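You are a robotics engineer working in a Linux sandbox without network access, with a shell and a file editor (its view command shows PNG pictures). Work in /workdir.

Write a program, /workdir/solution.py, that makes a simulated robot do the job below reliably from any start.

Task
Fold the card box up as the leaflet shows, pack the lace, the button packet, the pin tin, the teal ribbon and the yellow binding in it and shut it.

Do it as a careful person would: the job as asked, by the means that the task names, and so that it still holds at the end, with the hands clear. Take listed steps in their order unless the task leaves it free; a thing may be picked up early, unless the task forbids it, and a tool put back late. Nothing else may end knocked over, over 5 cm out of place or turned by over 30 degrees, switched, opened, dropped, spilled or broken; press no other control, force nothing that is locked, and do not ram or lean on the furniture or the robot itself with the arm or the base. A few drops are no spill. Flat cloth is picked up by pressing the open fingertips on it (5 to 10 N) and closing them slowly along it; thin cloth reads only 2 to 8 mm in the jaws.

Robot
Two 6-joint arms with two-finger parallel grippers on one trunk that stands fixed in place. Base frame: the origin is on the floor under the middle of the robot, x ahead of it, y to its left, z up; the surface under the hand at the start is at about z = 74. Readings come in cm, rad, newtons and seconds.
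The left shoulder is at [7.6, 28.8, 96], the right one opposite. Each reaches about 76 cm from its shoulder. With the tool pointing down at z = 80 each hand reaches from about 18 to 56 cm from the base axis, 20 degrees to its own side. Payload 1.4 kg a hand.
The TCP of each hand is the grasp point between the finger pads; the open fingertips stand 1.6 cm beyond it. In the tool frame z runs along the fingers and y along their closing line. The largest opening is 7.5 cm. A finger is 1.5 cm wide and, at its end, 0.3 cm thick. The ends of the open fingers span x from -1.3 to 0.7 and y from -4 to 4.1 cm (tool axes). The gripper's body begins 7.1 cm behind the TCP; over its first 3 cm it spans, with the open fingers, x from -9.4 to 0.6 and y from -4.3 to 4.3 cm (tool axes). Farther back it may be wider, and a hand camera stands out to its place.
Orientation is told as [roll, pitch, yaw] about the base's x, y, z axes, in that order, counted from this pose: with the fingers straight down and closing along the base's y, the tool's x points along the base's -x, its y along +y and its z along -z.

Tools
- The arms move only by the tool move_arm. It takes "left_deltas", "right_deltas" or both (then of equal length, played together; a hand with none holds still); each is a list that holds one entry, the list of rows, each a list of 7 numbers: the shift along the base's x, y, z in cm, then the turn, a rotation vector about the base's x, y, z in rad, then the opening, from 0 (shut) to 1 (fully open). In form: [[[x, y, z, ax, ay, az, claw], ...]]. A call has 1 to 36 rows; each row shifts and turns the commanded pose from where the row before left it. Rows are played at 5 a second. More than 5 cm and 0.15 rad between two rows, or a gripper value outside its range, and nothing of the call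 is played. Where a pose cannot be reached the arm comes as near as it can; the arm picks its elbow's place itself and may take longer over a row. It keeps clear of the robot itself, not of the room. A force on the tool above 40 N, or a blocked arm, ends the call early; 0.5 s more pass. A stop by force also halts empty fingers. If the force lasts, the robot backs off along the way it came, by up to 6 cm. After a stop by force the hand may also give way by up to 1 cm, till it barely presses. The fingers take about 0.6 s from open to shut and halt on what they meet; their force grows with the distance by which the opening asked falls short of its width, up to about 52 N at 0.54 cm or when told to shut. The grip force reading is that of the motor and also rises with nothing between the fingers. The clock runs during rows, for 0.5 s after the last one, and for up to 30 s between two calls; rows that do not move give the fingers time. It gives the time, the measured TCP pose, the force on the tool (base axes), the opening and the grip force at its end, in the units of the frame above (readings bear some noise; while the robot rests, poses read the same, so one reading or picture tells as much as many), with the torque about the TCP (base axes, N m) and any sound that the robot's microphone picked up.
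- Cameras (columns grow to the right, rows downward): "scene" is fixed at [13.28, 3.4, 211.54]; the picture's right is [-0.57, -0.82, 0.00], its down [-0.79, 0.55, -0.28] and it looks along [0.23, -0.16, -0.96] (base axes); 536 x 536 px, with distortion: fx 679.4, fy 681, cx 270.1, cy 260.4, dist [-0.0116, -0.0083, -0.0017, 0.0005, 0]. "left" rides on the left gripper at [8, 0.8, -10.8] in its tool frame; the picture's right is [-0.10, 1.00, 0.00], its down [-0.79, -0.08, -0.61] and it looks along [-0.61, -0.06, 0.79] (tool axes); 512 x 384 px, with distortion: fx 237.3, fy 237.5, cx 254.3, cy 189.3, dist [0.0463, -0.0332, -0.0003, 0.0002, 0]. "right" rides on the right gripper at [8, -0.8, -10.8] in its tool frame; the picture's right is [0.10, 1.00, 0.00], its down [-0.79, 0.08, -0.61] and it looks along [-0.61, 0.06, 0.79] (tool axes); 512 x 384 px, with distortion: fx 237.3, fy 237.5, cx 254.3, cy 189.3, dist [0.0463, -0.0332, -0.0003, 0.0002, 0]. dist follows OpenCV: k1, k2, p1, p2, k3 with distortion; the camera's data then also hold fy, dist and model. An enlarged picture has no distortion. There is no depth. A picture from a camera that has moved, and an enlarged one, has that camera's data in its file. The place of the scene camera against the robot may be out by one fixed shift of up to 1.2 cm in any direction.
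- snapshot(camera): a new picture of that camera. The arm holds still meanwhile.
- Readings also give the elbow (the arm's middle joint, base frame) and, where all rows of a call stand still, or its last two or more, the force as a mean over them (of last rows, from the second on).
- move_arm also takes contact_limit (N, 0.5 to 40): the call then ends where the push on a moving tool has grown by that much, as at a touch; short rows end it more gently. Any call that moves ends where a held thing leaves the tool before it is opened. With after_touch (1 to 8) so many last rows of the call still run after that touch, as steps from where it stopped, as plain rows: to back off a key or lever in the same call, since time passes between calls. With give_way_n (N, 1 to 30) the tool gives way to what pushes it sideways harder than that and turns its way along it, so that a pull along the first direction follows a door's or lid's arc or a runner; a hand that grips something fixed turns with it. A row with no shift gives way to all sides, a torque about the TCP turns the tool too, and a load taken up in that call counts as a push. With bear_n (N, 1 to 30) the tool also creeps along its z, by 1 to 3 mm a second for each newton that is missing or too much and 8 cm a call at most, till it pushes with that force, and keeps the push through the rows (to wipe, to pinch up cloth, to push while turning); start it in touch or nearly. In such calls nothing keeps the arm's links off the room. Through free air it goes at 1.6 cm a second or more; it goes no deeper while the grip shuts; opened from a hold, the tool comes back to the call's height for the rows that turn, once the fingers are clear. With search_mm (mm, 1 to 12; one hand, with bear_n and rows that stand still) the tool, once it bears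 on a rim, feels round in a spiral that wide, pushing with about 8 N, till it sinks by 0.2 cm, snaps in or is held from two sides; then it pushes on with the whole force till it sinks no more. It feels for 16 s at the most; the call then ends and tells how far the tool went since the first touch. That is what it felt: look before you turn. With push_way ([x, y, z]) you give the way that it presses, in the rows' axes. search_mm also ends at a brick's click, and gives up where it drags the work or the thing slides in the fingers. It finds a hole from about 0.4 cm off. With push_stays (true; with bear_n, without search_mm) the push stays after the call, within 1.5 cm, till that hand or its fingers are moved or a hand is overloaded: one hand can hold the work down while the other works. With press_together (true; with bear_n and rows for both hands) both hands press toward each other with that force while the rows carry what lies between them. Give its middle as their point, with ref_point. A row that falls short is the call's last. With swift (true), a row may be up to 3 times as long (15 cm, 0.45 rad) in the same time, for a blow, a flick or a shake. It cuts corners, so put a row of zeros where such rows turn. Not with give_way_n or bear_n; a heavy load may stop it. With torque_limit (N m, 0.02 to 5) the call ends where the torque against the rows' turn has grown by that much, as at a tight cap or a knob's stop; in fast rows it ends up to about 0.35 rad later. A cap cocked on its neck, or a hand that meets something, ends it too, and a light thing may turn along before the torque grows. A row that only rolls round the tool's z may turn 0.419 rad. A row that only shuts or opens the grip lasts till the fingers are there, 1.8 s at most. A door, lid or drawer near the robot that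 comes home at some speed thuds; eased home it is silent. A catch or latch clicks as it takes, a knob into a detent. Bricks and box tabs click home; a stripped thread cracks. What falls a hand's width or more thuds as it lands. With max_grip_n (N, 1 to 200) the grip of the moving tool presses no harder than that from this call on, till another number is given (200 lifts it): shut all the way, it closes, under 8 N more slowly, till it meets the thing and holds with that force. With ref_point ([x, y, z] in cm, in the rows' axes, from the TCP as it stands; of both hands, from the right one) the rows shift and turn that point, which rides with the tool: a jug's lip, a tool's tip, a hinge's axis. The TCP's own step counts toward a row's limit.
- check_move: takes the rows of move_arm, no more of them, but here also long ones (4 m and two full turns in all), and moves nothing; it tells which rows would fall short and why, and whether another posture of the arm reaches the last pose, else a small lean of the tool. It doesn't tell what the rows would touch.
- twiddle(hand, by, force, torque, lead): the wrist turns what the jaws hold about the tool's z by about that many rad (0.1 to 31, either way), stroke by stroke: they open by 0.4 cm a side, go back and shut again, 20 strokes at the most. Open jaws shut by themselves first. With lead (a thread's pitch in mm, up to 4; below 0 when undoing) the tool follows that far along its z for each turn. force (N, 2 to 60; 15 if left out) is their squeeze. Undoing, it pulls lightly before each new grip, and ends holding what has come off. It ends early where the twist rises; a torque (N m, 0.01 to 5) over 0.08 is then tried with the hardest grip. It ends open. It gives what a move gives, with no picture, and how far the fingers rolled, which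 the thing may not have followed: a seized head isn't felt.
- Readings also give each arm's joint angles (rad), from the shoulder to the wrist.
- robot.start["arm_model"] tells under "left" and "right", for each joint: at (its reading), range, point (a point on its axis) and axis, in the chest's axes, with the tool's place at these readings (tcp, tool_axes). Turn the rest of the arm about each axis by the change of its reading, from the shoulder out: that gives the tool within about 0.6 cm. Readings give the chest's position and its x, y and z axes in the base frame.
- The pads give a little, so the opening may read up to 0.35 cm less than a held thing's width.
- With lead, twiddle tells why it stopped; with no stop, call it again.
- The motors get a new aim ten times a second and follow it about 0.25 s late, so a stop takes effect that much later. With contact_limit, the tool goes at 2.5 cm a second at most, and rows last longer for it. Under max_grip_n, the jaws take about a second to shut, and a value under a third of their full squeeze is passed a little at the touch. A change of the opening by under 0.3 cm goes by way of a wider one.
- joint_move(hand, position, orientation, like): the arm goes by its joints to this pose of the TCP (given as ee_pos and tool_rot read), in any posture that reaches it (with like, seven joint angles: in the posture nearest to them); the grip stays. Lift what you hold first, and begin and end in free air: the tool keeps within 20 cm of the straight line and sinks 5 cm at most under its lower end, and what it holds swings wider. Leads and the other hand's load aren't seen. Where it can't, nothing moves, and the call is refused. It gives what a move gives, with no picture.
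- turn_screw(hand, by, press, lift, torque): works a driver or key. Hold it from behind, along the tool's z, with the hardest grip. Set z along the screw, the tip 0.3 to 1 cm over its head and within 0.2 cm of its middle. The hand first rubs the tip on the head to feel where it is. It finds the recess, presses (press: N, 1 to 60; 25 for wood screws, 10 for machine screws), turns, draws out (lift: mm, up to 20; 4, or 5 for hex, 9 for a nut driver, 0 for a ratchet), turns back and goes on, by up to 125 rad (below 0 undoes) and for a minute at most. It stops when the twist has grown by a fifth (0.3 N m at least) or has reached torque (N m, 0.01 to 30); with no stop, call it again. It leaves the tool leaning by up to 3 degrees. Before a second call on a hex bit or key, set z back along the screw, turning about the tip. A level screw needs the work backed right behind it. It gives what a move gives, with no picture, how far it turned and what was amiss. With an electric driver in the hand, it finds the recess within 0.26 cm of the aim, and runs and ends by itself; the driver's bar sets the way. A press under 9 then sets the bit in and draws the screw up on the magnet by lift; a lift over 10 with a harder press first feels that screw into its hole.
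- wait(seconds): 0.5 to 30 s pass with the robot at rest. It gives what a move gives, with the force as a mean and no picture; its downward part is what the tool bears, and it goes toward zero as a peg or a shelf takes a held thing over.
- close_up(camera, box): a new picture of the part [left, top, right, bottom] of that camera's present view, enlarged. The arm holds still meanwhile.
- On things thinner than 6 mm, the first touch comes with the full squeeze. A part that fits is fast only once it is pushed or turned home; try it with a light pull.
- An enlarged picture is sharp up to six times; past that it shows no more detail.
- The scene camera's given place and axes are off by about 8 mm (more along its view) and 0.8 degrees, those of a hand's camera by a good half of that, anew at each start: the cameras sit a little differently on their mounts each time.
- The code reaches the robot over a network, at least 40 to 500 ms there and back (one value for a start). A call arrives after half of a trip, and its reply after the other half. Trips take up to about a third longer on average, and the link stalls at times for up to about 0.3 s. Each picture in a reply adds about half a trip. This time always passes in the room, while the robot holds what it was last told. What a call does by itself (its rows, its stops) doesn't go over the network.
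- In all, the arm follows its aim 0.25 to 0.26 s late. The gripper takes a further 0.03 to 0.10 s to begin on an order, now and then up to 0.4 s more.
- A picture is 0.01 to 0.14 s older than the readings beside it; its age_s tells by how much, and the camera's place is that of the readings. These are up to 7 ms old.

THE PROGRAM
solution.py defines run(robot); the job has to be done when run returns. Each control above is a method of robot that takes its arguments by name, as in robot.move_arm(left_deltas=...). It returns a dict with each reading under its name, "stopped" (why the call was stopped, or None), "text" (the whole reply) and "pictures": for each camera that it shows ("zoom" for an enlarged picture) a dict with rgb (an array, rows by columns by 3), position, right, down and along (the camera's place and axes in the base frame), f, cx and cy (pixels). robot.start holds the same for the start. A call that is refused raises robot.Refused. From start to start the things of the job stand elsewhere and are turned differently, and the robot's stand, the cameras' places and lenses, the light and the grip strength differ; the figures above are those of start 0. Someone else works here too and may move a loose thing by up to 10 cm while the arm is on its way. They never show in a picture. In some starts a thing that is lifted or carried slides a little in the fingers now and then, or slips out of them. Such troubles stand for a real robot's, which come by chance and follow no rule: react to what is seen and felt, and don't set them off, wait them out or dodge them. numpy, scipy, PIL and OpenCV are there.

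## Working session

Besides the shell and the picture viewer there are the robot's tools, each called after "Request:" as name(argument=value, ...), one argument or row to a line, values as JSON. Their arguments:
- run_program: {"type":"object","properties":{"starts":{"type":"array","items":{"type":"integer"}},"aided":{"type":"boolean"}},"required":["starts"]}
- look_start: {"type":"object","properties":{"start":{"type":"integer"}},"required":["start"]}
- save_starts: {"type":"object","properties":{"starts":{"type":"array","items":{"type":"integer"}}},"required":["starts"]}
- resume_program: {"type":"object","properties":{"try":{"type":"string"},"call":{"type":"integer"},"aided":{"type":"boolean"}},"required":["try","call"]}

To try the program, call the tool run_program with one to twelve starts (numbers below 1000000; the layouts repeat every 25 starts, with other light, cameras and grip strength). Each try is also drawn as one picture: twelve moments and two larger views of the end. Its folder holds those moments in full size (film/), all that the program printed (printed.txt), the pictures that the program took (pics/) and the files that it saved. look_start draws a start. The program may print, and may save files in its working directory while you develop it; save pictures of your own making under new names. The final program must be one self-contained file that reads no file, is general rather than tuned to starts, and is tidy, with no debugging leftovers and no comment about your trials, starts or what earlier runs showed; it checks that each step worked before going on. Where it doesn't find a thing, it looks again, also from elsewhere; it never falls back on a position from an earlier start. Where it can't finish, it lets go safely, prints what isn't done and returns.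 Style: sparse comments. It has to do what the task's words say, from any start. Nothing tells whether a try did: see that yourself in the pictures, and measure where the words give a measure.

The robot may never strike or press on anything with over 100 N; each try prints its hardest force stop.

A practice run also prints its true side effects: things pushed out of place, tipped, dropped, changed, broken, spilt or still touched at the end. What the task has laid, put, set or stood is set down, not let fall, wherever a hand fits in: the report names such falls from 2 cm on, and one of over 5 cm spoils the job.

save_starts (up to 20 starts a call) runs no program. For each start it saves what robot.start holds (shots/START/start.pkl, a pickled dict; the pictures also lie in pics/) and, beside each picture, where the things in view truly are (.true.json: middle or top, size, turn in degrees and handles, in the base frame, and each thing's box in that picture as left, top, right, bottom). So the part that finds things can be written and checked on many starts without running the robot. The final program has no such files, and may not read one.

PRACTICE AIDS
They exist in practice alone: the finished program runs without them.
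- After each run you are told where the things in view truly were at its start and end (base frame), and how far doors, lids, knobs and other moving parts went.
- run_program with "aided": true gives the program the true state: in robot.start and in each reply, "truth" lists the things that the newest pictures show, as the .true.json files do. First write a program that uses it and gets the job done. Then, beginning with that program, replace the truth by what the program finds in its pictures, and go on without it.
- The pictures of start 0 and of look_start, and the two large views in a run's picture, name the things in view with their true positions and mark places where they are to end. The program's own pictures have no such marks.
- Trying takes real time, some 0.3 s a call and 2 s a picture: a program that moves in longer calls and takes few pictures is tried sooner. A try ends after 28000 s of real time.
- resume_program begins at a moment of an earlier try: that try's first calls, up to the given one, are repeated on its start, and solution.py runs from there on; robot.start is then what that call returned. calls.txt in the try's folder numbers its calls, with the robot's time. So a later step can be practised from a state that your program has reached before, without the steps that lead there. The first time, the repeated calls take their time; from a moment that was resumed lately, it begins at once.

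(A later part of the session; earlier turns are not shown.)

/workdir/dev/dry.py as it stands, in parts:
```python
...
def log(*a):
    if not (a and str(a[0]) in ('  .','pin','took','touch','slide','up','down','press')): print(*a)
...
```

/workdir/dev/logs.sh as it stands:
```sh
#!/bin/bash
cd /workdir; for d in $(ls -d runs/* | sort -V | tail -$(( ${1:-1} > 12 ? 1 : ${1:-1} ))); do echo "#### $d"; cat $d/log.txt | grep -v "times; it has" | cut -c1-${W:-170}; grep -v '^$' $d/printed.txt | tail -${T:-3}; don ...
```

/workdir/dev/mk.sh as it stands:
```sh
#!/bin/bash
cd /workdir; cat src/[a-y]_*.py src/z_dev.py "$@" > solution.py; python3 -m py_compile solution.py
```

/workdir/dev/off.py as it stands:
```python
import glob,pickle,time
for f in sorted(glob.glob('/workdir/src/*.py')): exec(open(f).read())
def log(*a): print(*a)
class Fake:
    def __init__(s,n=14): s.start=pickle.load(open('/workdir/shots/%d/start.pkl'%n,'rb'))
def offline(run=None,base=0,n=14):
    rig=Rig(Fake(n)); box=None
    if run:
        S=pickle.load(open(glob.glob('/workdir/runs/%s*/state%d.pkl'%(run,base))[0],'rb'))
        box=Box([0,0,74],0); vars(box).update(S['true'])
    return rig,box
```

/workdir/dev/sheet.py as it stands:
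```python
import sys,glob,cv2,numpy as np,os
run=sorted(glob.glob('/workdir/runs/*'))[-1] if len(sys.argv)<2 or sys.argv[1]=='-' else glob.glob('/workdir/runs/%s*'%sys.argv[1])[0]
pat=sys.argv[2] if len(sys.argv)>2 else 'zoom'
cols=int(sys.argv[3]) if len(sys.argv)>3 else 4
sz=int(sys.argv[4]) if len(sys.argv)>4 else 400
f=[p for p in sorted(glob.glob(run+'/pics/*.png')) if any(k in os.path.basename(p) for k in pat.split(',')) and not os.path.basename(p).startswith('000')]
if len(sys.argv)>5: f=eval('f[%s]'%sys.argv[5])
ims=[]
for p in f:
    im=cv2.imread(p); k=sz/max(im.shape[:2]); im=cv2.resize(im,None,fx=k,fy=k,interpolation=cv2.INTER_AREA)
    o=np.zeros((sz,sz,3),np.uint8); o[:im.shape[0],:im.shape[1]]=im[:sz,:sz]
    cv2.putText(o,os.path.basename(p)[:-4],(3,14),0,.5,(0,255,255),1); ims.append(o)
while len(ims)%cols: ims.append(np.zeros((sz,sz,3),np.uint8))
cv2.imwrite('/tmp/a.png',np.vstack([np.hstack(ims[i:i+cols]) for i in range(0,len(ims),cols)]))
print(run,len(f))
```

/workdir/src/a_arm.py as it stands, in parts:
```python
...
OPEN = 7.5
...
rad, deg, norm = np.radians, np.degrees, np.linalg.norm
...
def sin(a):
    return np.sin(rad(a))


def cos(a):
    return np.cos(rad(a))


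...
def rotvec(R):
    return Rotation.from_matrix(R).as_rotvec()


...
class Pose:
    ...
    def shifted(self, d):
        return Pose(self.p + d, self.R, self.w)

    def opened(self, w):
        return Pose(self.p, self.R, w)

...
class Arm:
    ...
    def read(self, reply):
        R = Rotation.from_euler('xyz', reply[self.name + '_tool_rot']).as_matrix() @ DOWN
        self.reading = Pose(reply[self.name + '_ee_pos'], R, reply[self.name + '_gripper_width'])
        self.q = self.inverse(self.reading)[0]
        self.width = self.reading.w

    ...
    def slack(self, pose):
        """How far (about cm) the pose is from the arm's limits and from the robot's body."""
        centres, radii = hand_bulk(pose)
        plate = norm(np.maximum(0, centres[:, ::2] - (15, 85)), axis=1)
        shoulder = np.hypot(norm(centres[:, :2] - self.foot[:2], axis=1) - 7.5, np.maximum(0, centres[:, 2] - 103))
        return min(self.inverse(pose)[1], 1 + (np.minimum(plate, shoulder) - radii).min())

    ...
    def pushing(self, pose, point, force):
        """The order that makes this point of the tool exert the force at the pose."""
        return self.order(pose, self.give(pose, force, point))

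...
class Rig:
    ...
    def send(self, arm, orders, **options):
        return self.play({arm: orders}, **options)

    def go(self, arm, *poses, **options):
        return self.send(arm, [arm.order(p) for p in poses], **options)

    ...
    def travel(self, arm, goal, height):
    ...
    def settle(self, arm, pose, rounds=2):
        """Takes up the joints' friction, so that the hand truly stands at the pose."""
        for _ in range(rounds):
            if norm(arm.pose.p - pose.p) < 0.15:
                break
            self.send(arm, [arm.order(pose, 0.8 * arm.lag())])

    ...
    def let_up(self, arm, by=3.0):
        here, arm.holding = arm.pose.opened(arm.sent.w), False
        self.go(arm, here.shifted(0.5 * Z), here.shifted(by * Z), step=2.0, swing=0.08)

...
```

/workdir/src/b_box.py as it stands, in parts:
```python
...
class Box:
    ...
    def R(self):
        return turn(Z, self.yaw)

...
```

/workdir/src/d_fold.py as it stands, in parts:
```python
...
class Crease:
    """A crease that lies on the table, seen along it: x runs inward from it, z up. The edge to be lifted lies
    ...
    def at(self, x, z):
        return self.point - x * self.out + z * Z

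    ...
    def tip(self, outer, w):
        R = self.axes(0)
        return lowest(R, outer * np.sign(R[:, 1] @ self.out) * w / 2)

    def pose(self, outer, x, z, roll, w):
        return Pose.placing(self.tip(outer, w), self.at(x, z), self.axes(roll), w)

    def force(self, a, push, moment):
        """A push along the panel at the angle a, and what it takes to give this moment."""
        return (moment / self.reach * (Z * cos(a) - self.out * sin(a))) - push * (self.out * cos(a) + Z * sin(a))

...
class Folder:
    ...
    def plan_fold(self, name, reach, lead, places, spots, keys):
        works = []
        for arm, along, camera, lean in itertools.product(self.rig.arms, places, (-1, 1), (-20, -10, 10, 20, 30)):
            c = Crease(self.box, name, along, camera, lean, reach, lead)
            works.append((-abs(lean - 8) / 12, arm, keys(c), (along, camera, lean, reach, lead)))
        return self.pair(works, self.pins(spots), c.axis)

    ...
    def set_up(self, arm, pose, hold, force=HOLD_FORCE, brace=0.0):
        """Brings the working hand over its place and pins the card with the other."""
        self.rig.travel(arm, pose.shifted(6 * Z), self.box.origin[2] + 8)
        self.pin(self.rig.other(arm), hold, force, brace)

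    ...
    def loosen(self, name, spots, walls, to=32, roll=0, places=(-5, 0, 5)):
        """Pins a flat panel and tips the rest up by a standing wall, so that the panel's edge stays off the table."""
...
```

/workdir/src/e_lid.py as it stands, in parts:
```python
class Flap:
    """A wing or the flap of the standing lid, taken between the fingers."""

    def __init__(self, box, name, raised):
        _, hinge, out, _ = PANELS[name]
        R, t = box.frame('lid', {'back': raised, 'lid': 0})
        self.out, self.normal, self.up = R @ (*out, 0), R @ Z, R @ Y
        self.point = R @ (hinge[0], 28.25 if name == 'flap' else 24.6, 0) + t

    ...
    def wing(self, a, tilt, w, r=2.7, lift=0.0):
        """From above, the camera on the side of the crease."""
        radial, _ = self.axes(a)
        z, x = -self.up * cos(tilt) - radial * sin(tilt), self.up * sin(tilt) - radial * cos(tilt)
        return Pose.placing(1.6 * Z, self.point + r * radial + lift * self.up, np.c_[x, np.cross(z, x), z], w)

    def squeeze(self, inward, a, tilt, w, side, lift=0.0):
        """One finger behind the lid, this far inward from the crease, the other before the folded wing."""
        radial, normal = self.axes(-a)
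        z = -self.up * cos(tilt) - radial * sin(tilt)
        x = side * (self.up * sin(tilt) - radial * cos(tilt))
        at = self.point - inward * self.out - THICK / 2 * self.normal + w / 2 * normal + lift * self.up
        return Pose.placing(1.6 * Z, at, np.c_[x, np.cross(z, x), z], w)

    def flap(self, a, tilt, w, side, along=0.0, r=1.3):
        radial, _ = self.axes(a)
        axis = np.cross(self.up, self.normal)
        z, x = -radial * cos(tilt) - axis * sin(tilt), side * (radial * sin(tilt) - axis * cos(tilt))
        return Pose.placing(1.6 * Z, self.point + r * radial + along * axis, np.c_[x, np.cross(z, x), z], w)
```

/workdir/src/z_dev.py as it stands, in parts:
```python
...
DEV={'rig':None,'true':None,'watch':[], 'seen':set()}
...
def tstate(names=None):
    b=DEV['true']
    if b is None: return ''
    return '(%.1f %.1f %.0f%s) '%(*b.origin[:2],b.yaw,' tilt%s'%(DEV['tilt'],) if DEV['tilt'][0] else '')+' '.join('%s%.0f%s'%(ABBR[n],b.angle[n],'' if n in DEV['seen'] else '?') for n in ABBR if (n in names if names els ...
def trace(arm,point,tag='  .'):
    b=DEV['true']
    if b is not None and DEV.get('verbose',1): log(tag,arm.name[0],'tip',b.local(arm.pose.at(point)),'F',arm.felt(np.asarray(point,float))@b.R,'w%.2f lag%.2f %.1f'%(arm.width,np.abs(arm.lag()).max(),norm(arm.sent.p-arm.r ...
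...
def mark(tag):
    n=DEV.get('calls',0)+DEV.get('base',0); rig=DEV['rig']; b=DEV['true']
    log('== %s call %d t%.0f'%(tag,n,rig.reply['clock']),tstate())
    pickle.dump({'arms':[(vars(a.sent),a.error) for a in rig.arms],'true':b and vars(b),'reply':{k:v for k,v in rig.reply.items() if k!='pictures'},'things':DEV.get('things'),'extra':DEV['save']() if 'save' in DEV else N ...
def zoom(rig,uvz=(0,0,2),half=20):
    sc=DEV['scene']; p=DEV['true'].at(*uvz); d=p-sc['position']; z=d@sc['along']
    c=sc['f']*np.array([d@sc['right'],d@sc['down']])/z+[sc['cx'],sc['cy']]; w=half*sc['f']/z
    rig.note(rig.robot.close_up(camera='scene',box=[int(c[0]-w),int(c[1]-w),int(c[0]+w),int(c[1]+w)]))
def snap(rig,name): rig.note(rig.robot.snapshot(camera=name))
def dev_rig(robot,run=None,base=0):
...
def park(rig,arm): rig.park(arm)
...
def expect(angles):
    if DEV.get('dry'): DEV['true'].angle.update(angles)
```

```bash
cd /workdir && python3 - <<'E'
p='src/e_lid.py'; s=open(p).read()
s=s.replace("def __init__(self, box, name, raised):","def __init__(self, box, name, back=0.0):").replace("{'back': raised, 'lid': 0}","{'back': box.angle['back'] - back}")
open(p,'w').write(s)
E
cat > dev/w3.py <<'E'
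def run(robot):
  try:
    rig=dev_rig(robot,'065',283); box=DEV['true']; fo=Folder(rig,box); fo.table_edge=22
    rig.let_up(rig.right,6); rig.let_up(rig.left,7)
    DEV['watch']=['back','lid','near wing','far wing','flap']
    fo.loosen('back',[(u,10.9) for u in (-1.5,0,1.5)],('near wall','far wall'),52,0,(-5.5,-4.5,-3.5)); expect({'back':7})
    def behind(c,a):
        r=np.interp(a,[0,15,40,70,97,120],[22.8,22.3,20.5,19.5,19.5,18.5])
        return c.pose(1,-r*cos(a),max(.5,r*sin(a)),np.interp(a,[40,95,120],[-50,-28,-10]),OPEN), c.tip(1,OPEN), c.force(a,0,25*(a>10))
    arm,plan,hold=fo.plan_fold('back',24.05,0,(-3,0,3),[box.at(u,v,.3) for u in (-3,0,3) for v in (-5,-3,0)],lambda c:[behind(c,a) for a in (0,40,70,97,115)])
    c=Crease(box,'back',plan[0],plan[1],0,24.05)
    start=behind(c,0)[0]
    fo.set_up(arm,start.shifted(3.5*c.out),hold)
    rig.go(arm,start.shifted(3.5*c.out),start); trace(arm,c.tip(1,OPEN),'under')
    for group in ((10,20,30,40),(55,70,85,97),(107,115)):
        rig.send(arm,[arm.pushing(*behind(c,a)) for a in group],step=1.5,swing=.08); trace(arm,c.tip(1,OPEN),'raise')
    snap(rig,'scene'); log(tstate())
    rig.go(arm,*[behind(c,a)[0] for a in (100,80,65,50,42)],step=2.5,swing=.1); p=behind(c,42)[0]; rig.go(arm,p.shifted(-6*p.R[:,2]))
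    expect({'back':38,'lid':10}); zoom(rig,(0,10,5),24); mark('raised')
    if box.angle['back']<25: return
    def seen():
        rig.park(arm); snap(rig,'scene')
    seen()
    for name in ('far wing','near wing'):
        f=Flap(box,name)
        a0=next((a for a in (15,22,30) if min(arm.slack(f.wing(a,0,5,lift=l)) for l in (0,5))>1.5),38); log('a0',a0)
        rig.travel(arm,f.wing(a0,0,5,lift=5),74+20)
        rig.go(arm,f.wing(a0,0,5)); rig.settle(arm,f.wing(a0,0,5),1)
        rig.send(arm,[arm.sent.opened(0)],hold=2,max_grip_n=35); trace(arm,1.6*Z,'grip')
        rig.go(arm,*[f.wing(a,np.interp(a,[40,145],[0,25]),0) for a in (45,75,105,130,145)],step=1,swing=.12); trace(arm,1.6*Z,'twist')
        rig.go(arm,f.wing(110,17,0),f.wing(80,10,0),step=1,swing=.12)
        rig.go(arm,f.wing(80,10,3),snap=True,hold=2); rig.go(arm,f.wing(80,10,3,lift=9)); expect({name:78}); snap(rig,'scene'); mark(name)
        f=Flap(box,name); side,tilt=(1,0) if name=='far wing' else (-1,20)
        S=lambda a,w,lift=0: f.squeeze(2.6,a,tilt,w,side,lift)
        log('slack',[round(arm.slack(S(*k)),1) for k in ((50,7.5,9),(50,7.5),(0,0))])
        off=-1.0*f.normal
        rig.travel(arm,S(50,7.5,9).shifted(off),74+20); rig.go(arm,S(50,7.5).shifted(off)); snap(rig,arm.name); trace(arm,1.6*Z,'in')
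        for k in ((50,5),(40,3.4),(25,2),(0,1.0)):
            rig.go(arm,S(*k),step=1,swing=.1,max_grip_n=200); trace(arm,1.6*Z,'sq %s'%(k,))
        rig.send(arm,[arm.sent.opened(0)],hold=4); trace(arm,1.6*Z,'shut'); snap(rig,arm.name)
        rig.go(arm,S(25,2),S(40,3.4),S(50,5),S(50,7.5),step=1,swing=.1); rig.go(arm,S(50,7.5,9)); expect({name:90}); snap(rig,'scene'); mark(name+' squeezed')
    seen(); mark('wings')
    F=lambda a,w,r=1.3: Flap(box0,'flap',np.interp(a,[20,100],[0,lean])).flap(a,-30,w,1,0,r)
    import copy; box0=copy.deepcopy(box); lean=max(0,box.angle['back']+box.angle['lid']-38)
    log('slack',[round(arm.slack(F(a,0)),1) for a in (0,30,60,100,110)])
    rig.travel(arm,F(0,5,6),74+24); rig.go(arm,F(0,5)); rig.settle(arm,F(0,5),1)
    rig.send(arm,[arm.sent.opened(0)],hold=2,max_grip_n=35); trace(arm,1.6*Z,'grip'); snap(rig,arm.name)
    for a in (25,50,75,100,110):
        rig.go(arm,F(a,0),step=1.2,swing=.1); trace(arm,1.6*Z,'flap %d'%a)
    snap(rig,'scene'); log(tstate())
    rig.go(arm,F(85,0),F(60,0),step=1.2,swing=.1); rig.go(arm,F(60,4),snap=True,hold=2); rig.go(arm,F(60,4,7))
    seen(); zoom(rig,(0,10,5),24); mark('flap')
  except Trouble as e: log(e)
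E
dev/mk.sh dev/w3.py && python3 dev/dry.py | grep -E "pair|cpu|Error|cannot|slack|a0|==" | sed 's/np.float64//g' | cut -c1-200
```

```text
pair right  hold [ 1.71 11.26  1.86] [ 0.03 -0.24 -0.97] room 4.6 merit 6.2
the hands cannot both reach the box
cpu 2 sim 35 calls 19
```

```bash
cd /workdir && python3 - <<'E'
p='dev/w3.py'; s=open(p).read()
s=s.replace("""        return c.pose(1,-r*cos(a),max(.5,r*sin(a)),np.interp(a,[40,95,120],[-50,-28,-10]),OPEN), c.tip(1,OPEN), c.force(a,0,25*(a>10))""",
"""        w=np.interp(a,[40,90],[OPEN,4])
        return c.pose(1,-r*cos(a),max(.5,r*sin(a)),np.interp(a,[40,95,120],[-50,-35,-30]),w), c.tip(1,w), c.force(a,0,25*(a>10))""").replace("[22.8,22.3,20.5,19.5,19.5,18.5]","[22.8,22.3,20.5,19.5,19,17.5]").replace("trace(arm,c.tip(1,OPEN),'raise')","trace(arm,c.tip(1,arm.width),'raise')")
open(p,'w').write(s)
E
dev/mk.sh dev/w3.py && python3 dev/dry.py | grep -E "pair|cpu|Error|cannot|slack|a0|==" | sed 's/np.float64//g' | cut -c1-200
```

```text
pair right  hold [ 1.71 11.26  1.86] [ 0.03 -0.24 -0.97] room 4.6 merit 6.2
pair left [-3, -1, 10, 24.05, 0] hold [-3.14 -0.64  1.86] [-0.27  0.38 -0.88] room 2.7 merit 4.2
== raised call 318 t68 (39.5 -7.9 4) nW89? fW89? nF90? fF90? nB85? fB80? F89? T85? I94? B38? L10? nw1? fw1?
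a0 15
== far wing call 328 t89 (39.5 -7.9 4) nW89? fW89? nF90? fF90? nB85? fB80? F89? T85? I94? B38? L10? nw1? fw78?
slack [(7.9), (10.3), (11.4)]
== far wing squeezed call 340 t110 (39.5 -7.9 4) nW89? fW89? nF90? fF90? nB85? fB80? F89? T85? I94? B38? L10? nw1? fw90?
a0 38
== near wing call 349 t133 (39.5 -7.9 4) nW89? fW89? nF90? fF90? nB85? fB80? F89? T85? I94? B38? L10? nw78? fw90?
slack [(5.9), (5.7), (8.3)]
== near wing squeezed call 361 t151 (39.5 -7.9 4) nW89? fW89? nF90? fF90? nB85? fB80? F89? T85? I94? B38? L10? nw90? fw90?
== wings call 363 t155 (39.5 -7.9 4) nW89? fW89? nF90? fF90? nB85? fB80? F89? T85? I94? B38? L10? nw90? fw90?
slack [(11.5), (14.1), (13.5), (7.2), (2.6)]
== flap call 379 t177 (39.5 -7.9 4) nW89? fW89? nF90? fF90? nB85? fB80? F89? T85? I94? B38? L10? nw90? fw90?
cpu 3 sim 177 calls 96
```

Request:
resume_program(
  try="070_start14",
  call=283,
  aided=true,
)

```text
start 14: the program ran to its end; ended at 702 s after 59 calls; force stops 0; side effects: trim box is still touched; picture: runs/073_start14/film.png
truly, at the start (base frame, cm): card box middle [40.1, -4.6, 74.1], turned 10.0 degrees; lace middle [35.9, 34.5, 74.9], turned 166.0 degrees; card box inside top [40.1, -4.4, 74.3], turned 10.0 degrees; button packet middle [62.3, 33.9, 74.9], turned -16.0 degrees; pin tin middle [60.5, -25.9, 74.9], turned -12.0 degrees; teal ribbon middle [42.0, -30.7, 74.9], turned 151.0 degrees; yellow binding middle [49.5, -43.3, 74.9], turned 73.0 degrees; card box left back ear middle [26.9, 3.7, 74.1], turned to 0.0 degrees (shut 90.0, open 0.0); card box left lid wing middle [26.0, 14.1, 74.1], turned to 0.0 degrees (shut 90.0, open 0.0); card box back wall middle [38.2, 5.8, 74.1], turned to -0.0 degrees (shut 90.0, open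 0.0); card box left side middle [28.7, -6.6, 74.1], turned to 0.0 degrees (shut 90.0, open 0.0); card box lid middle [36.4, 15.7, 74.1], turned to 0.0 degrees (shut 90.0, open 0.0); card box left front ear middle [30.6, -17.2, 74.1], turned to -0.0 degrees (shut 90.0, open 0.0); card box front wall middle [42.0, -15.0, 74.1], turned to -0.0 degrees (shut 90.0, open 0.0); card box wall top middle [42.5, -17.7, 74.1], turned to -0.0 degrees (shut 90.0, open 0.0); card box lid flap middle [34.7, 25.2, 74.1], turned to 0.0 degrees (shut 90.0, open 0.0)
truly, at the end (base frame, cm): card box middle [39.3, -7.7, 74.1], turned 5.0 degrees; lace middle [35.9, 34.5, 74.9], turned 166.0 degrees; card box inside top [39.2, -7.5, 74.3], turned 5.0 degrees; button packet middle [62.3, 33.9, 74.9], turned -16.0 degrees; pin tin middle [60.5, -25.9, 74.9], turned -12.0 degrees; teal ribbon middle [42.0, -30.5, 74.9], turned 152.0 degrees; yellow binding middle [49.5, -43.3, 74.9], turned 73.0 degrees; card box left side middle [30.1, -8.5, 76.6], turned to 89.3 degrees (shut 90.0, open 0.0); card box inner wall middle [39.9, -15.1, 76.7], turned to 94.4 degrees (shut 90.0, open 0.0); card box left front ear middle [33.7, -16.0, 76.6], turned to 89.6 degrees (shut 90.0, open 0.0); card box front wall middle [40.0, -15.8, 76.6], turned to 89.4 degrees (shut 90.0, open 0.0); card box wall top middle [39.9, -15.5, 79.0], turned to 84.7 degrees (shut 90.0, open 0.0); card box left back ear middle [32.1, -0.3, 76.6], turned to 88.0 degrees (shut 90.0, open 0.0); card box back wall middle [38.4, 2.5, 75.4], turned to 31.3 degrees (shut 90.0, open 0.0); card box right side middle [48.4, -6.8, 76.6], turned to 88.9 degrees (shut 90.0, open 0.0); card box right back ear middle [45.0, 1.0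, 76.6], turned to 83.2 degrees (shut 90.0, open 0.0)
truly, parts that move: card box left back ear turns from 90 (shut) to 0 (open) degrees: 0 at the start, 0 to 90 on the way, 88 at the end; card box left lid wing turns from 90 (shut) to 0 (open) degrees: 0 at the start, 0 to 1.1 on the way, 1.1 at the end; card box back wall turns from 90 (shut) to 0 (open) degrees: -0 at the start, -0 to 90.5 on the way, 31.3 at the end; card box left side turns from 90 (shut) to 0 (open) degrees: 0 at the start, 0 to 89.3 on the way, 89.3 at the end; card box lid turns from 90 (shut) to 0 (open) degrees: 0 at the start, -0.5 to 31.2 on the way, 4.6 at the end; card box left front ear turns from 90 (shut) to 0 (open) degrees: -0 at the start, -0 to 89.7 on the way, 89.6 at the end; card box front wall turns from 90 (shut) to 0 (open) degrees: -0 at the start, -0 to 89.4 on the way, 89.4 at the end; card box wall top turns from 90 (shut) to 0 (open) degrees: -0 at the start, -0 to 84.8 on the way, 84.7 at the end
```

```bash
cd /workdir && W=200 dev/logs.sh 1; python3 dev/sheet.py - 'left,zoom' 4 380
```

```text
#### runs/073_start14
pair right  hold [ 1.71 11.26  1.86] [ 0.03 -0.24 -0.97] room 4.6 merit 6.2
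pin l tip [ 1.4  11.22  0.22] F [ -0.18   0.61 -19.23] w0.00 lag0.11 6.9 (39.5 -7.9 4) B-0 L0 nw1? fw1 fl0?
took r tip [-9.2  -5.32  4.12] F [ 0.03  0.16 -0.44] w0.28 lag0.04 0.1 (39.5 -7.9 4) B-0 L0 nw1? fw1 fl0?
tipped r tip [-9.3  -1.82 12.11] F [-1.43  5.41  7.94] w0.23 lag0.10 3.9 (39.2 -6.0 3 tilt(38, 79.5)) B33 L4 nw1? fw1? fl0?
pair left [-3, -1, 10, 24.05, 0] hold [-3.13 -0.64  1.86] [-0.27  0.38 -0.88] room 2.7 merit 4.2
pin r tip [-3.   -0.28 -0.15] F [  0.14   0.33 -22.64] w0.00 lag0.21 7.1 (39.4 -7.8 4) B6 L-0? nw1? fw1? fl0
under l tip [-3.1  31.25  0.44] F [ 0.2  -0.78  0.26] w7.47 lag0.02 0.4 (39.4 -7.8 4) B6 L-0 nw1? fw1? fl0
raise l tip [-2.99 24.17 13.03] F [ 0.   -1.34  1.43] w7.47 lag0.02 0.9 (39.4 -7.8 4) B28 L14 nw1? fw1? fl1
raise l tip [-2.77  5.77 19.24] F [-0.28 -1.04 -0.78] w4.19 lag0.01 0.4 (39.4 -7.8 4) B90 L9 nw1 fw1? fl1
raise l tip [-2.87  0.57 17.14] F [-0.04 -1.93 -2.85] w4.08 lag0.02 0.9 (39.4 -7.8 4) B90 L31 nw1 fw1? fl-14
(39.4 -7.8 4) nW89 fW89? nF90 fF90? nB90 fB81? F89 T85 I94 B90 L31 nw1? fl-14
== raised call 315 t643 (39.4 -7.8 4) nW89 fW89 nF90 fF90? nB88 fB81? F89 T85 I94 B40 L11? nw1? fl-1
a0 15
grip l tip [11.23 18.57 12.73] F [ 0.12 -0.72 -0.02] w0.24 lag0.01 0.3 (39.4 -7.8 4) B41 L11? nw1? fw13 fl-1
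twist l tip [ 7.45 18.11 13.23] F [-1.76 -0.56  1.29] w0.23 lag0.02 0.8 (39.2 -7.6 5) B41? L15 nw1? fw145 fl-3
== far wing call 326 t668 (39.2 -7.6 5) nW89 fW89 nF90 fF90? nB88 fB85? F89 T85 I94 B40 L15? nw1? fw76? fl-1
slack [np.float64(7.6), np.float64(10.1), np.float64(11.0)]
in l tip [ 9.03 17.64 13.54] F [-0.04 -0.55 -0.38] w7.48 lag0.01 0.2 (39.2 -7.6 5) B33 L15? nw1? fw76 fl-1
sq (50, 5) l tip [ 7.92 17.42 13.08] F [-0.07  0.59  1.4 ] w4.98 lag0.02 0.5 (39.2 -7.6 5) B33? L5 nw1? fw76 fl-1
sq (40, 3.4) l tip [ 7.23 17.92 12.92] F [-0.15 -0.31  1.  ] w3.40 lag0.02 0.6 (39.2 -7.6 5) B33? L5 nw1? fw76 fl-1
sq (25, 2) l tip [ 6.54 18.23 12.65] F [-0.13 -0.15  1.25] w2.00 lag0.02 0.6 (39.2 -7.6 5) B33? L5 nw1? fw76 fl-1
sq (0, 1.0) l tip [ 6.14 18.52 12.4 ] F [-0.17  0.06  1.53] w0.90 lag0.02 0.6 (39.2 -7.6 5) B33? L5 nw1? fw76 fl-1
shut l tip [ 6.1  18.49 12.45] F [-0.09  0.06  1.38] w0.00 lag0.02 0.5 (39.2 -7.6 5) B33? L5 nw1? fw76 fl-1
== far wing squeezed call 338 t689 (39.3 -7.7 5) nW89 fW89 nF90 fF90? nB88 fB83 F89 T85 I94 B31 L5? nw1? fw76? fl-1?
a0 38
NOTE ['left hand out of reach, approached as far as the arm can: row 7 (row 7: joint 6 at its end (1 is at the shoulder); short by 0.3 cm and 0.052 rad)']
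NOTE ['left hand out of reach, approached as far as the arm can: row 2 (row 2: joint 6 at its end (1 is at the shoulder); short by 0.5 cm and 0.105 rad)']
NOTE ['left hand out of reach, approached as far as the arm can: row 2 (row 2: joint 6 at its end (1 is at the shoulder); short by 0.4 cm and 0.087 rad)']
the left hand cannot get where it is needed
/workdir/runs/073_start14 4
```

View /tmp/a.png

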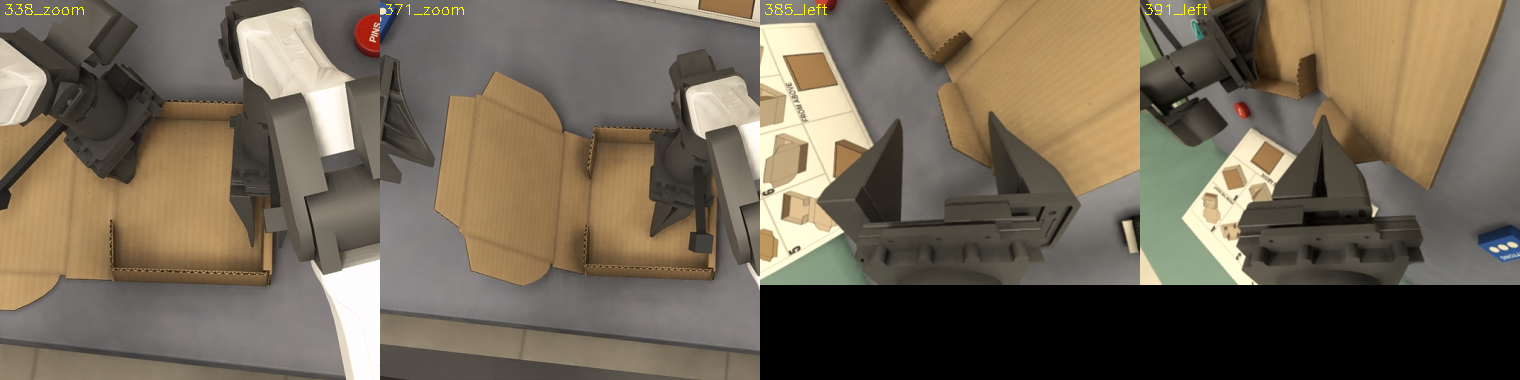

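```bash
cd /workdir && cat > /tmp/p1.py <<'E'
import sys; sys.path.insert(0,'dev')
from off import *
rig,box=offline('073',315)
L=rig.left
def best(f,tilts): 
    v=[(min(L.slack(p) for p in f(t)),t) for t in tilts]; m=max(v); return '%.0f(%d)'%m
for org,yaw in (((39.3,-7.8),4),((39,-9),10),((40,-10),15),((40,-12),10),((42,-10),22),((42,-7),22),((42,-14),15),((44,-10),35)):
  box.origin[:2]=org; box.yaw=yaw; print(org,yaw)
  for B,Ld in ((30,3),(38,8),(42,14)):
    box.angle.update(back=B,lid=Ld); s=''
    for name,side in (('far wing',1),('near wing',-1)):
        f=Flap(box,name)
        s+=' | '+name[:1]+' '+' '.join(best(lambda t:[f.wing(a,t,0,lift=l) for l in ((0,5) if a<20 else (0,))],(-20,-10,0,10,20) if a<100 else (10,25,35)) for a in (15,75,145))
        s+=' sq '+' '.join(best(lambda t:[f.squeeze(2.6,a,t,w,sd,l) for a,w,l in ((50,7.5,9),(50,7.5,0),(0,0,0))],(0,10,20) if sd>0 else (35,45)) for sd in (1,-1))
    f=Flap(box,'flap')
    s+=' | flap '+best(lambda t:[f.flap(a,t,0,1) for a in (0,50,100)],(-45,-30,-15,0))
    print('   ',B+Ld,s)
E
python3 /tmp/p1.py
```

```text
(39.3, -7.8) 4
    33  | f 10(-20) 11(0) 7(35) sq 9(0) -18(35) | n -3(20) 10(20) 11(25) sq -13(10) -12(35) | flap 8(-30)
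    46  | f 15(-20) 13(-10) 7(35) sq 8(0) -20(35) | n 2(20) 14(20) 13(10) sq -13(0) 1(35) | flap 6(-45)
    56  | f 13(-20) 13(-20) 7(35) sq 7(0) -19(35) | n 5(20) 14(0) 14(10) sq -16(0) 4(35) | flap -0(-45)
(39, -9) 10
    33  | f 12(-20) 15(10) 10(35) sq 11(0) -17(35) | n -3(10) 9(20) 12(25) sq -18(0) -22(35) | flap 4(-30)
    46  | f 17(-20) 14(-10) 10(35) sq 13(0) -18(35) | n 3(10) 12(20) 13(25) sq -19(20) -1(35) | flap 2(-45)
    56  | f 16(-20) 16(-20) 11(35) sq 11(0) -19(45) | n 8(10) 13(20) 14(10) sq -20(10) 2(35) | flap -7(-45)
(40, -10) 15
    33  | f 13(-20) 16(10) 10(35) sq 11(0) -18(45) | n -2(-10) 9(20) 13(35) sq -15(10) -25(35) | flap 2(-30)
    46  | f 17(-20) 16(0) 13(35) sq 13(0) -20(45) | n 5(20) 11(20) 14(25) sq -17(20) -1(35) | flap -3(-45)
    56  | f 18(-20) 17(-20) 13(35) sq 12(0) -19(35) | n 9(0) 12(20) 14(10) sq -16(20) 2(35) | flap -11(-45)
(40, -12) 10
    33  | f 13(-20) 14(10) 11(35) sq 11(0) -19(35) | n -0(0) 10(20) 12(25) sq -17(10) -18(35) | flap 4(-30)
    46  | f 18(-20) 15(-10) 11(35) sq 13(0) -19(35) | n 5(10) 13(20) 13(25) sq -20(10) 1(35) | flap -1(-45)
    56  | f 15(-20) 16(-20) 11(35) sq 10(0) -20(35) | n 8(10) 14(20) 15(10) sq -19(20) 2(35) | flap -11(-45)
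(42, -10) 22
    33  | f 13(-10) 17(10) 10(35) sq 11(0) -17(35) | n -0(-20) 8(20) 11(35) sq -15(10) -26(35) | flap -0(-30)
    46  | f 18(-10) 18(0) 16(35) sq 12(10) -19(35) | n 6(10) 12(20) 14(25) sq -11(20) -1(35) | flap -7(-45)
    56  | f 18(-20) 19(-20) 16(35) sq 11(10) -15(35) | n 10(-10) 13(20) 14(10) sq -11(20) 2(35) | flap -18(-45)
(42, -7) 22
    33  | f 12(-10) 16(20) 9(35) sq 11(0) -16(45) | n -2(20) 8(20) 11(35) sq -16(0) -30(35) | flap -0(-30)
    46  | f 17(-10) 18(0) 14(35) sq 13(10) -21(45) | n 5(20) 12(20) 13(25) sq -14(20) -2(35) | flap -4(-45)
    56  | f 18(-20) 18(-20) 15(35) sq 13(10) -17(35) | n 9(0) 13(20) 13(10) sq -13(20) 2(35) | flap -12(-45)
(42, -14) 15
    33  | f 15(-20) 15(10) 13(35) sq 11(0) -17(35) | n 1(-10) 10(20) 14(35) sq -19(10) -17(35) | flap 1(-45)
    46  | f 19(-20) 17(-10) 14(35) sq 12(10) -20(45) | n 7(0) 13(20) 14(25) sq -15(20) 1(35) | flap -7(-45)
    56  | f 16(-20) 16(-20) 14(35) sq 11(0) -17(35) | n 9(0) 14(10) 15(10) sq -14(20) 2(35) | flap -17(-45)
(44, -10) 35
    33  | f 13(10) 16(20) 11(35) sq 4(10) -14(35) | n 1(10) 6(20) 9(35) sq -5(10) -35(45) | flap -4(-45)
    46  | f 16(10) 18(10) 16(35) sq 6(20) -10(35) | n 6(-10) 11(20) 13(35) sq -4(20) -1(35) | flap -15(-45)
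    56  | f 18(-10) 18(-10) 18(25) sq 6(20) -8(35) | n 10(-20) 13(20) 15(25) sq -4(20) 2(35) | flap -20(-15)
```

```bash
cd /workdir && python3 - <<'E'
p='src/e_lid.py'; s=open(p).read()
s=s.replace("else 24.6","else 25.2").replace("r=2.7","r=2.9")
open(p,'w').write(s)
p='dev/w3.py'; s=open(p).read()
i=s.index("    for name in ('far wing','near wing'):"); j=s.index("    seen(); mark('wings')")
s=s[:i]+"""    import copy
    for name in ('near wing','far wing'):
        b0=copy.deepcopy(box); up=50-box.angle['back']-box.angle['lid']
        f=Flap(b0,name)
        m,a0,t0=max((min(4,*(arm.slack(f.wing(a,t,5,lift=l)) for l in (0,4)))-a/10-abs(t-10)/30,a,t) for a in (10,20,30,40) for t in (0,10,20,30)); log('a0',m,a0,t0)
        W=lambda a,w=0,lift=0: Flap(b0,name,-up*np.interp(a,[a0,75],[0,1])).wing(a,np.interp(a,[40,150],[t0,40]),w,lift=lift)
        log('slack',[round(arm.slack(W(a)),1) for a in (a0,75,120,150,172)])
        rig.travel(arm,W(a0,6,4),74+18)
        rig.go(arm,W(a0,6)); rig.settle(arm,W(a0,6),1)
        rig.send(arm,[arm.sent.opened(0)],hold=2,max_grip_n=200); trace(arm,1.6*Z,'grip')
        rig.go(arm,*[W(a) for a in (45,75,105,130,145)],step=1,swing=.12); trace(arm,1.6*Z,'twist')
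        for a in (155,165,175):
            rig.go(arm,W(a),step=1,swing=.12); trace(arm,1.6*Z,'twist %d'%a); log('    err',(arm.pose.p-W(a).p)@box.R,deg(rotvec(arm.pose.R@W(a).R.T))@box.R)
        snap(rig,arm.name); zoom(rig,(0,14,10),20)
        rig.go(arm,W(140),W(110),W(85),step=1,swing=.12)
        rig.go(arm,W(85,3),snap=True,hold=2); rig.go(arm,W(85,3,6)); expect({name:85}); seen(); mark(name)
"""+s[j:].replace("    seen(); mark('wings')\n","")
open(p,'w').write(s)
E
dev/mk.sh dev/w3.py && python3 dev/dry.py | grep -E "pair|cpu|Error|cannot|slack|a0|==" | sed 's/np.float64//g' | cut -c1-200
```

```text
pair right  hold [ 1.71 11.26  1.86] [ 0.03 -0.24 -0.97] room 4.6 merit 6.2
pair left [-3, -1, 10, 24.05, 0] hold [-3.14 -0.64  1.86] [-0.27  0.38 -0.88] room 2.7 merit 4.2
== raised call 318 t68 (39.5 -7.9 4) nW89? fW89? nF90? fF90? nB85? fB80? F89? T85? I94? B38? L10? nw1? fw1?
a0 1.6666666666666667 20 20
slack [(4.6), (14.4), (6.2), (0.3), (-0.8)]
== near wing call 334 t99 (39.5 -7.9 4) nW89? fW89? nF90? fF90? nB85? fB80? F89? T85? I94? B38? L10? nw85? fw1?
a0 2.6666666666666665 10 0
slack [(5.8), (5.1), (13.4), (6.0), (-1.7)]
== far wing call 348 t125 (39.5 -7.9 4) nW89? fW89? nF90? fF90? nB85? fB80? F89? T85? I94? B38? L10? nw85? fw85?
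slack [(11.5), (14.1), (13.5), (7.2), (2.6)]
== flap call 364 t148 (39.5 -7.9 4) nW89? fW89? nF90? fF90? nB85? fB80? F89? T85? I94? B38? L10? nw85? fw85?
cpu 3 sim 148 calls 81
```

```bash
cd /workdir && cat > /tmp/p1.py <<'E'
import sys; sys.path.insert(0,'dev')
from off import *
rig,box=offline('073',315)
L=rig.left
for org,yaw in (((39.3,-7.8),4),((39,-9),10),((38,-10),0)):
  box.origin[:2]=org; box.yaw=yaw; print(org,yaw)
  for B,Ld in ((20,10),(30,10),(40,10),(50,10),(60,10)):
    box.angle.update(back=B,lid=Ld); s=''
    for name in ('far wing','near wing'):
        f=Flap(box,name)
        s+=' | '+name[:1]+' '+'   '.join(' '.join('%3.0f'%L.slack(f.wing(a,t,0)) for t in (20,30,40)) for a in (150,168))
    print('   ',B+Ld,s)
E
python3 /tmp/p1.py
```

```text
(39.3, -7.8) 4
    30  | f   2   4   6    -4  -1   2 | n  13   8   4    11   5   0
    40  | f   2   4   6    -4  -1   0 | n  12   7   3    11   5   0
    50  | f   3   4   6    -4  -2  -0 | n  10   5   0    10   5  -1
    60  | f   4   5   6    -3  -2  -0 | n   7   2  -3     8   3  -3
    70  | f   5   6   7    -2  -1  -0 | n   3  -2 -10     4  -1  -6
(39, -9) 10
    30  | f   5   7   7     0   3   4 | n   9  12   8     9  11   5
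    40  | f   6   8   9    -0   2   4 | n  12  11   6    12  10   5
    50  | f   6   8   9    -0   2   3 | n  13   8   3    14   8   3
    60  | f   7   8  10     0   2   3 | n   9   5  -0    11   6   1
    70  | f   8   9  11     1   2   3 | n   5  -0  -6     7   2  -3
(38, -10) 0
    30  | f   1   4   6    -4  -1   1 | n  12   7   3    10   4  -1
    40  | f   2   4   6    -4  -2   0 | n  11   6   2    10   5  -1
    50  | f   2   4   6    -4  -2  -1 | n   9   4  -1     9   4  -2
    60  | f   3   5   6    -4  -2  -1 | n   6   1  -4     7   2  -4
    70  | f   4   6   7    -3  -2  -1 | n   3  -3 -11     4  -2  -9
```

```bash
cd /workdir && python3 - <<'E'
p='dev/w3.py'; s=open(p).read()
s=s.replace("Flap(b0,name,-up*np.interp(a,[a0,75],[0,1])).wing(a,np.interp(a,[40,150],[t0,40])","Flap(b0,name,-np.interp(a,[a0,100,150],[0,up,up-8])).wing(a,np.interp(a,[40,150],[t0,42 if name=='far wing' else 32])")
s=s.replace("for a in (155,165,175):","for a in (155,163,175)[:2 if name=='far wing' else 3]:")
open(p,'w').write(s)
E
dev/mk.sh dev/w3.py && python3 dev/dry.py | grep -E "cpu|Error|cannot|slack|a0" | sed 's/np.float64//g' | cut -c1-200
```

```text
a0 1.6666666666666667 20 20
slack [(4.6), (14.4), (9.6), (5.8), (4.0)]
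a0 2.6666666666666665 10 0
slack [(5.8), (5.1), (13.2), (6.2), (-0.7)]
slack [(11.5), (14.1), (13.5), (7.2), (2.6)]
cpu 3 sim 146 calls 80
```

Request:
resume_program(
  try="070_start14",
  call=283,
  aided=true,
)

```text
start 14: the program ran to its end; ended at 724 s after 80 calls; force stops 0; side effects: trim box is still touched; picture: runs/074_start14/film.png
truly, at the start (base frame, cm): card box middle [40.1, -4.6, 74.1], turned 10.0 degrees; lace middle [35.9, 34.5, 74.9], turned 166.0 degrees; card box inside top [40.1, -4.4, 74.3], turned 10.0 degrees; button packet middle [62.3, 33.9, 74.9], turned -16.0 degrees; pin tin middle [60.5, -25.9, 74.9], turned -12.0 degrees; teal ribbon middle [42.0, -30.7, 74.9], turned 151.0 degrees; yellow binding middle [49.5, -43.3, 74.9], turned 73.0 degrees; card box left back ear middle [26.9, 3.7, 74.1], turned to 0.0 degrees (shut 90.0, open 0.0); card box left lid wing middle [26.0, 14.1, 74.1], turned to 0.0 degrees (shut 90.0, open 0.0); card box back wall middle [38.2, 5.8, 74.1], turned to -0.0 degrees (shut 90.0, open 0.0); card box left side middle [28.7, -6.6, 74.1], turned to 0.0 degrees (shut 90.0, open 0.0); card box lid middle [36.4, 15.7, 74.1], turned to 0.0 degrees (shut 90.0, open 0.0); card box left front ear middle [30.6, -17.2, 74.1], turned to -0.0 degrees (shut 90.0, open 0.0); card box front wall middle [42.0, -15.0, 74.1], turned to -0.0 degrees (shut 90.0, open 0.0); card box wall top middle [42.5, -17.7, 74.1], turned to -0.0 degrees (shut 90.0, open 0.0); card box lid flap middle [34.7, 25.2, 74.1], turned to 0.0 degrees (shut 90.0, open 0.0)
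truly, at the end (base frame, cm): card box middle [39.2, -7.5, 74.1], turned 5.0 degrees; lace middle [35.9, 34.5, 74.9], turned 166.0 degrees; card box inside top [39.1, -7.4, 74.3], turned 5.0 degrees; button packet middle [62.3, 33.9, 74.9], turned -16.0 degrees; pin tin middle [60.5, -25.9, 74.9], turned -12.0 degrees; teal ribbon middle [42.0, -30.5, 74.9], turned 152.0 degrees; yellow binding middle [49.5, -43.3, 74.9], turned 73.0 degrees; card box left side middle [30.0, -8.4, 76.6], turned to 89.2 degrees (shut 90.0, open 0.0); card box inner wall middle [39.8, -15.0, 76.7], turned to 94.4 degrees (shut 90.0, open 0.0); card box left front ear middle [33.6, -15.9, 76.6], turned to 89.6 degrees (shut 90.0, open 0.0); card box front wall middle [39.9, -15.7, 76.6], turned to 89.4 degrees (shut 90.0, open 0.0); card box wall top middle [39.9, -15.4, 79.0], turned to 84.7 degrees (shut 90.0, open 0.0); card box left back ear middle [32.0, -0.2, 76.6], turned to 88.0 degrees (shut 90.0, open 0.0); card box back wall middle [38.2, 2.5, 75.6], turned to 36.8 degrees (shut 90.0, open 0.0); card box right side middle [48.3, -6.7, 76.6], turned to 88.9 degrees (shut 90.0, open 0.0); card box right back ear middle [44.9, 1.1, 76.6], turned to 84.3 degrees (shut 90.0, open 0.0)
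truly, parts that move: card box left back ear turns from 90 (shut) to 0 (open) degrees: 0 at the start, 0 to 90.1 on the way, 88 at the end; card box left lid wing turns from 90 (shut) to 0 (open) degrees: 0 at the start, 0 to 164.9 on the way, 84.7 at the end; card box back wall turns from 90 (shut) to 0 (open) degrees: -0 at the start, -0 to 90.5 on the way, 36.8 at the end; card box left side turns from 90 (shut) to 0 (open) degrees: 0 at the start, 0 to 89.3 on the way, 89.2 at the end; card box lid turns from 90 (shut) to 0 (open) degrees: 0 at the start, -3.8 to 31.2 on the way, -3.8 at the end; card box left front ear turns from 90 (shut) to 0 (open) degrees: -0 at the start, -0 to 89.8 on the way, 89.6 at the end; card box front wall turns from 90 (shut) to 0 (open) degrees: -0 at the start, -0 to 89.4 on the way, 89.4 at the end; card box wall top turns from 90 (shut) to 0 (open) degrees: -0 at the start, -0 to 84.8 on the way, 84.7 at the end
```

```bash
cd /workdir && W=200 dev/logs.sh 1 | tail -n +12 | sed 's/np.float64//g'; python3 dev/sheet.py - 'left,zoom' 4 380 2:
```

```text
(39.3 -7.8 4) nW89 fW89? nF90 fF90? nB90 fB81? F89 T85 I94 B90 L31 nw1? fl-14
== raised call 315 t642 (39.3 -7.8 4) nW89 fW89 nF90 fF90? nB88 fB81? F89 T85 I94 B40 L11? nw1? fl-1
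a0 1.6666666666666667 20 20
slack [(6.0), (14.2), (9.7), (6.0), (4.1)]
grip l tip [-11.34  18.81  13.26] F [-0.72 -0.03  0.78] w0.18 lag0.01 0.3 (39.3 -7.8 4) B41 L11? nw19 fw1? fl-1?
twist l tip [-5.94 19.72 12.35] F [-0.86  0.34 -0.96] w0.19 lag0.03 0.5 (39.3 -7.7 4) B41? L17 nw144 fw1? fl-1
twist 155 l tip [-5.58 20.35 11.88] F [-1.42 -0.24 -1.35] w0.18 lag0.02 0.5 (39.3 -7.7 4) B41? L16 nw153 fw1? fl-1
    err [ 0.46 -0.09  0.18] [-1.35 -1.79  0.28]
twist 163 l tip [-5.43 20.79 11.43] F [-1.49 -0.64 -0.94] w0.18 lag0.02 0.5 (39.3 -7.7 4) B41? L15 nw160 fw1? fl-12
    err [0.46 0.07 0.03] [-1.04 -2.48 -0.84]
twist 175 l tip [-5.65 21.48 10.51] F [-1.73 -1.55 -0.09] w0.22 lag0.09 0.8 (39.3 -7.7 3) B41? L16 nw165 fw1? fl-20
    err [ 0.51  0.42 -0.4 ] [-1.37 -6.37 -4.89]
== near wing call 332 t674 (39.3 -7.7 4) nW89 fW89 nF90 fF90? nB88 fB84 F89 T85 I94 B37 L16? nw85? fl-4?
a0 2.6666666666666665 10 0
slack [(5.2), (5.2), (13.0), (6.1), (-0.8)]
grip l tip [11.54 18.99 12.85] F [-0.2  -0.33  0.1 ] w0.21 lag0.01 0.3 (39.3 -7.7 4) B39 L16? nw85? fw9 fl-4
twist l tip [ 7.12 20.21 12.06] F [-1.13 -0.31  0.41] w0.25 lag0.04 0.5 (39.2 -7.5 5) B39? L21 nw85? fw147 fl-4
twist 155 l tip [ 6.95 20.98 11.51] F [-0.99 -0.89  0.15] w0.21 lag0.02 0.7 (39.1 -7.5 5) B39? L18 nw85? fw156 fl-10
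    err [0.33 0.55 0.13] [ 0.48 -0.51  0.28]
twist 163 l tip [ 6.77 21.58 10.96] F [-1.34 -1.29  0.56] w0.23 lag0.02 0.9 (39.1 -7.5 5) B39? L17 nw85? fw161 fl-19
    err [ 0.27  0.87 -0.13] [-0.31  0.53  2.31]
== far wing call 346 t700 (39.2 -7.5 5) nW89 fW89 nF90 fF90 nB88 fB84? F89 T85 I94 B38 L17? nw85? fw83? fl-7?
slack [(12.8), (14.7), (13.3), (7.5), (2.9)]
grip l tip [-0.05 21.62 16.43] F [-0.03 -0.93  0.04] w0.03 lag0.01 0.4 (39.2 -7.5 5) B38 L-4 nw85? fw83? fl-7
flap 25 l tip [-0.05 21.64 16.46] F [-0.1  -0.47  0.2 ] w0.03 lag0.01 0.3 (39.2 -7.5 5) B38 L-4 nw85? fw83? fl-7
flap 50 l tip [ 0.03 22.55 15.21] F [-0.61 -0.55  0.94] w0.03 lag0.01 0.4 (39.2 -7.5 5) B38 L-4 nw85? fw83? fl-7
flap 75 l tip [-0.04 23.34 13.7 ] F [-0.52 -0.83  1.09] w0.03 lag0.01 0.4 (39.2 -7.5 5) B38? L-4 nw85 fw83? fl-7
flap 100 l tip [ 0.08 24.22 11.91] F [-1.15 -1.95  1.64] w0.03 lag0.03 0.5 (39.2 -7.5 5) B38? L-4 nw85 fw83? fl-7
flap 110 l tip [ 0.11 23.88 11.84] F [-0.82 -1.37  0.86] w0.03 lag0.02 0.3 (39.2 -7.5 5) B38? L-4 nw85 fw83? fl-7
(39.2 -7.5 5) nW89 fW89? nF90 fF90? nB88 fB84? F89 T85 I94 B38? L-4 nw85 fw83? fl-7
== flap call 363 t724 (39.2 -7.5 5) nW89 fW89 nF90 fF90? nB88 fB84 F89 T85 I94 B37 L-4? nw85? fw83? fl-7?
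/workdir/runs/074_start14 6
```

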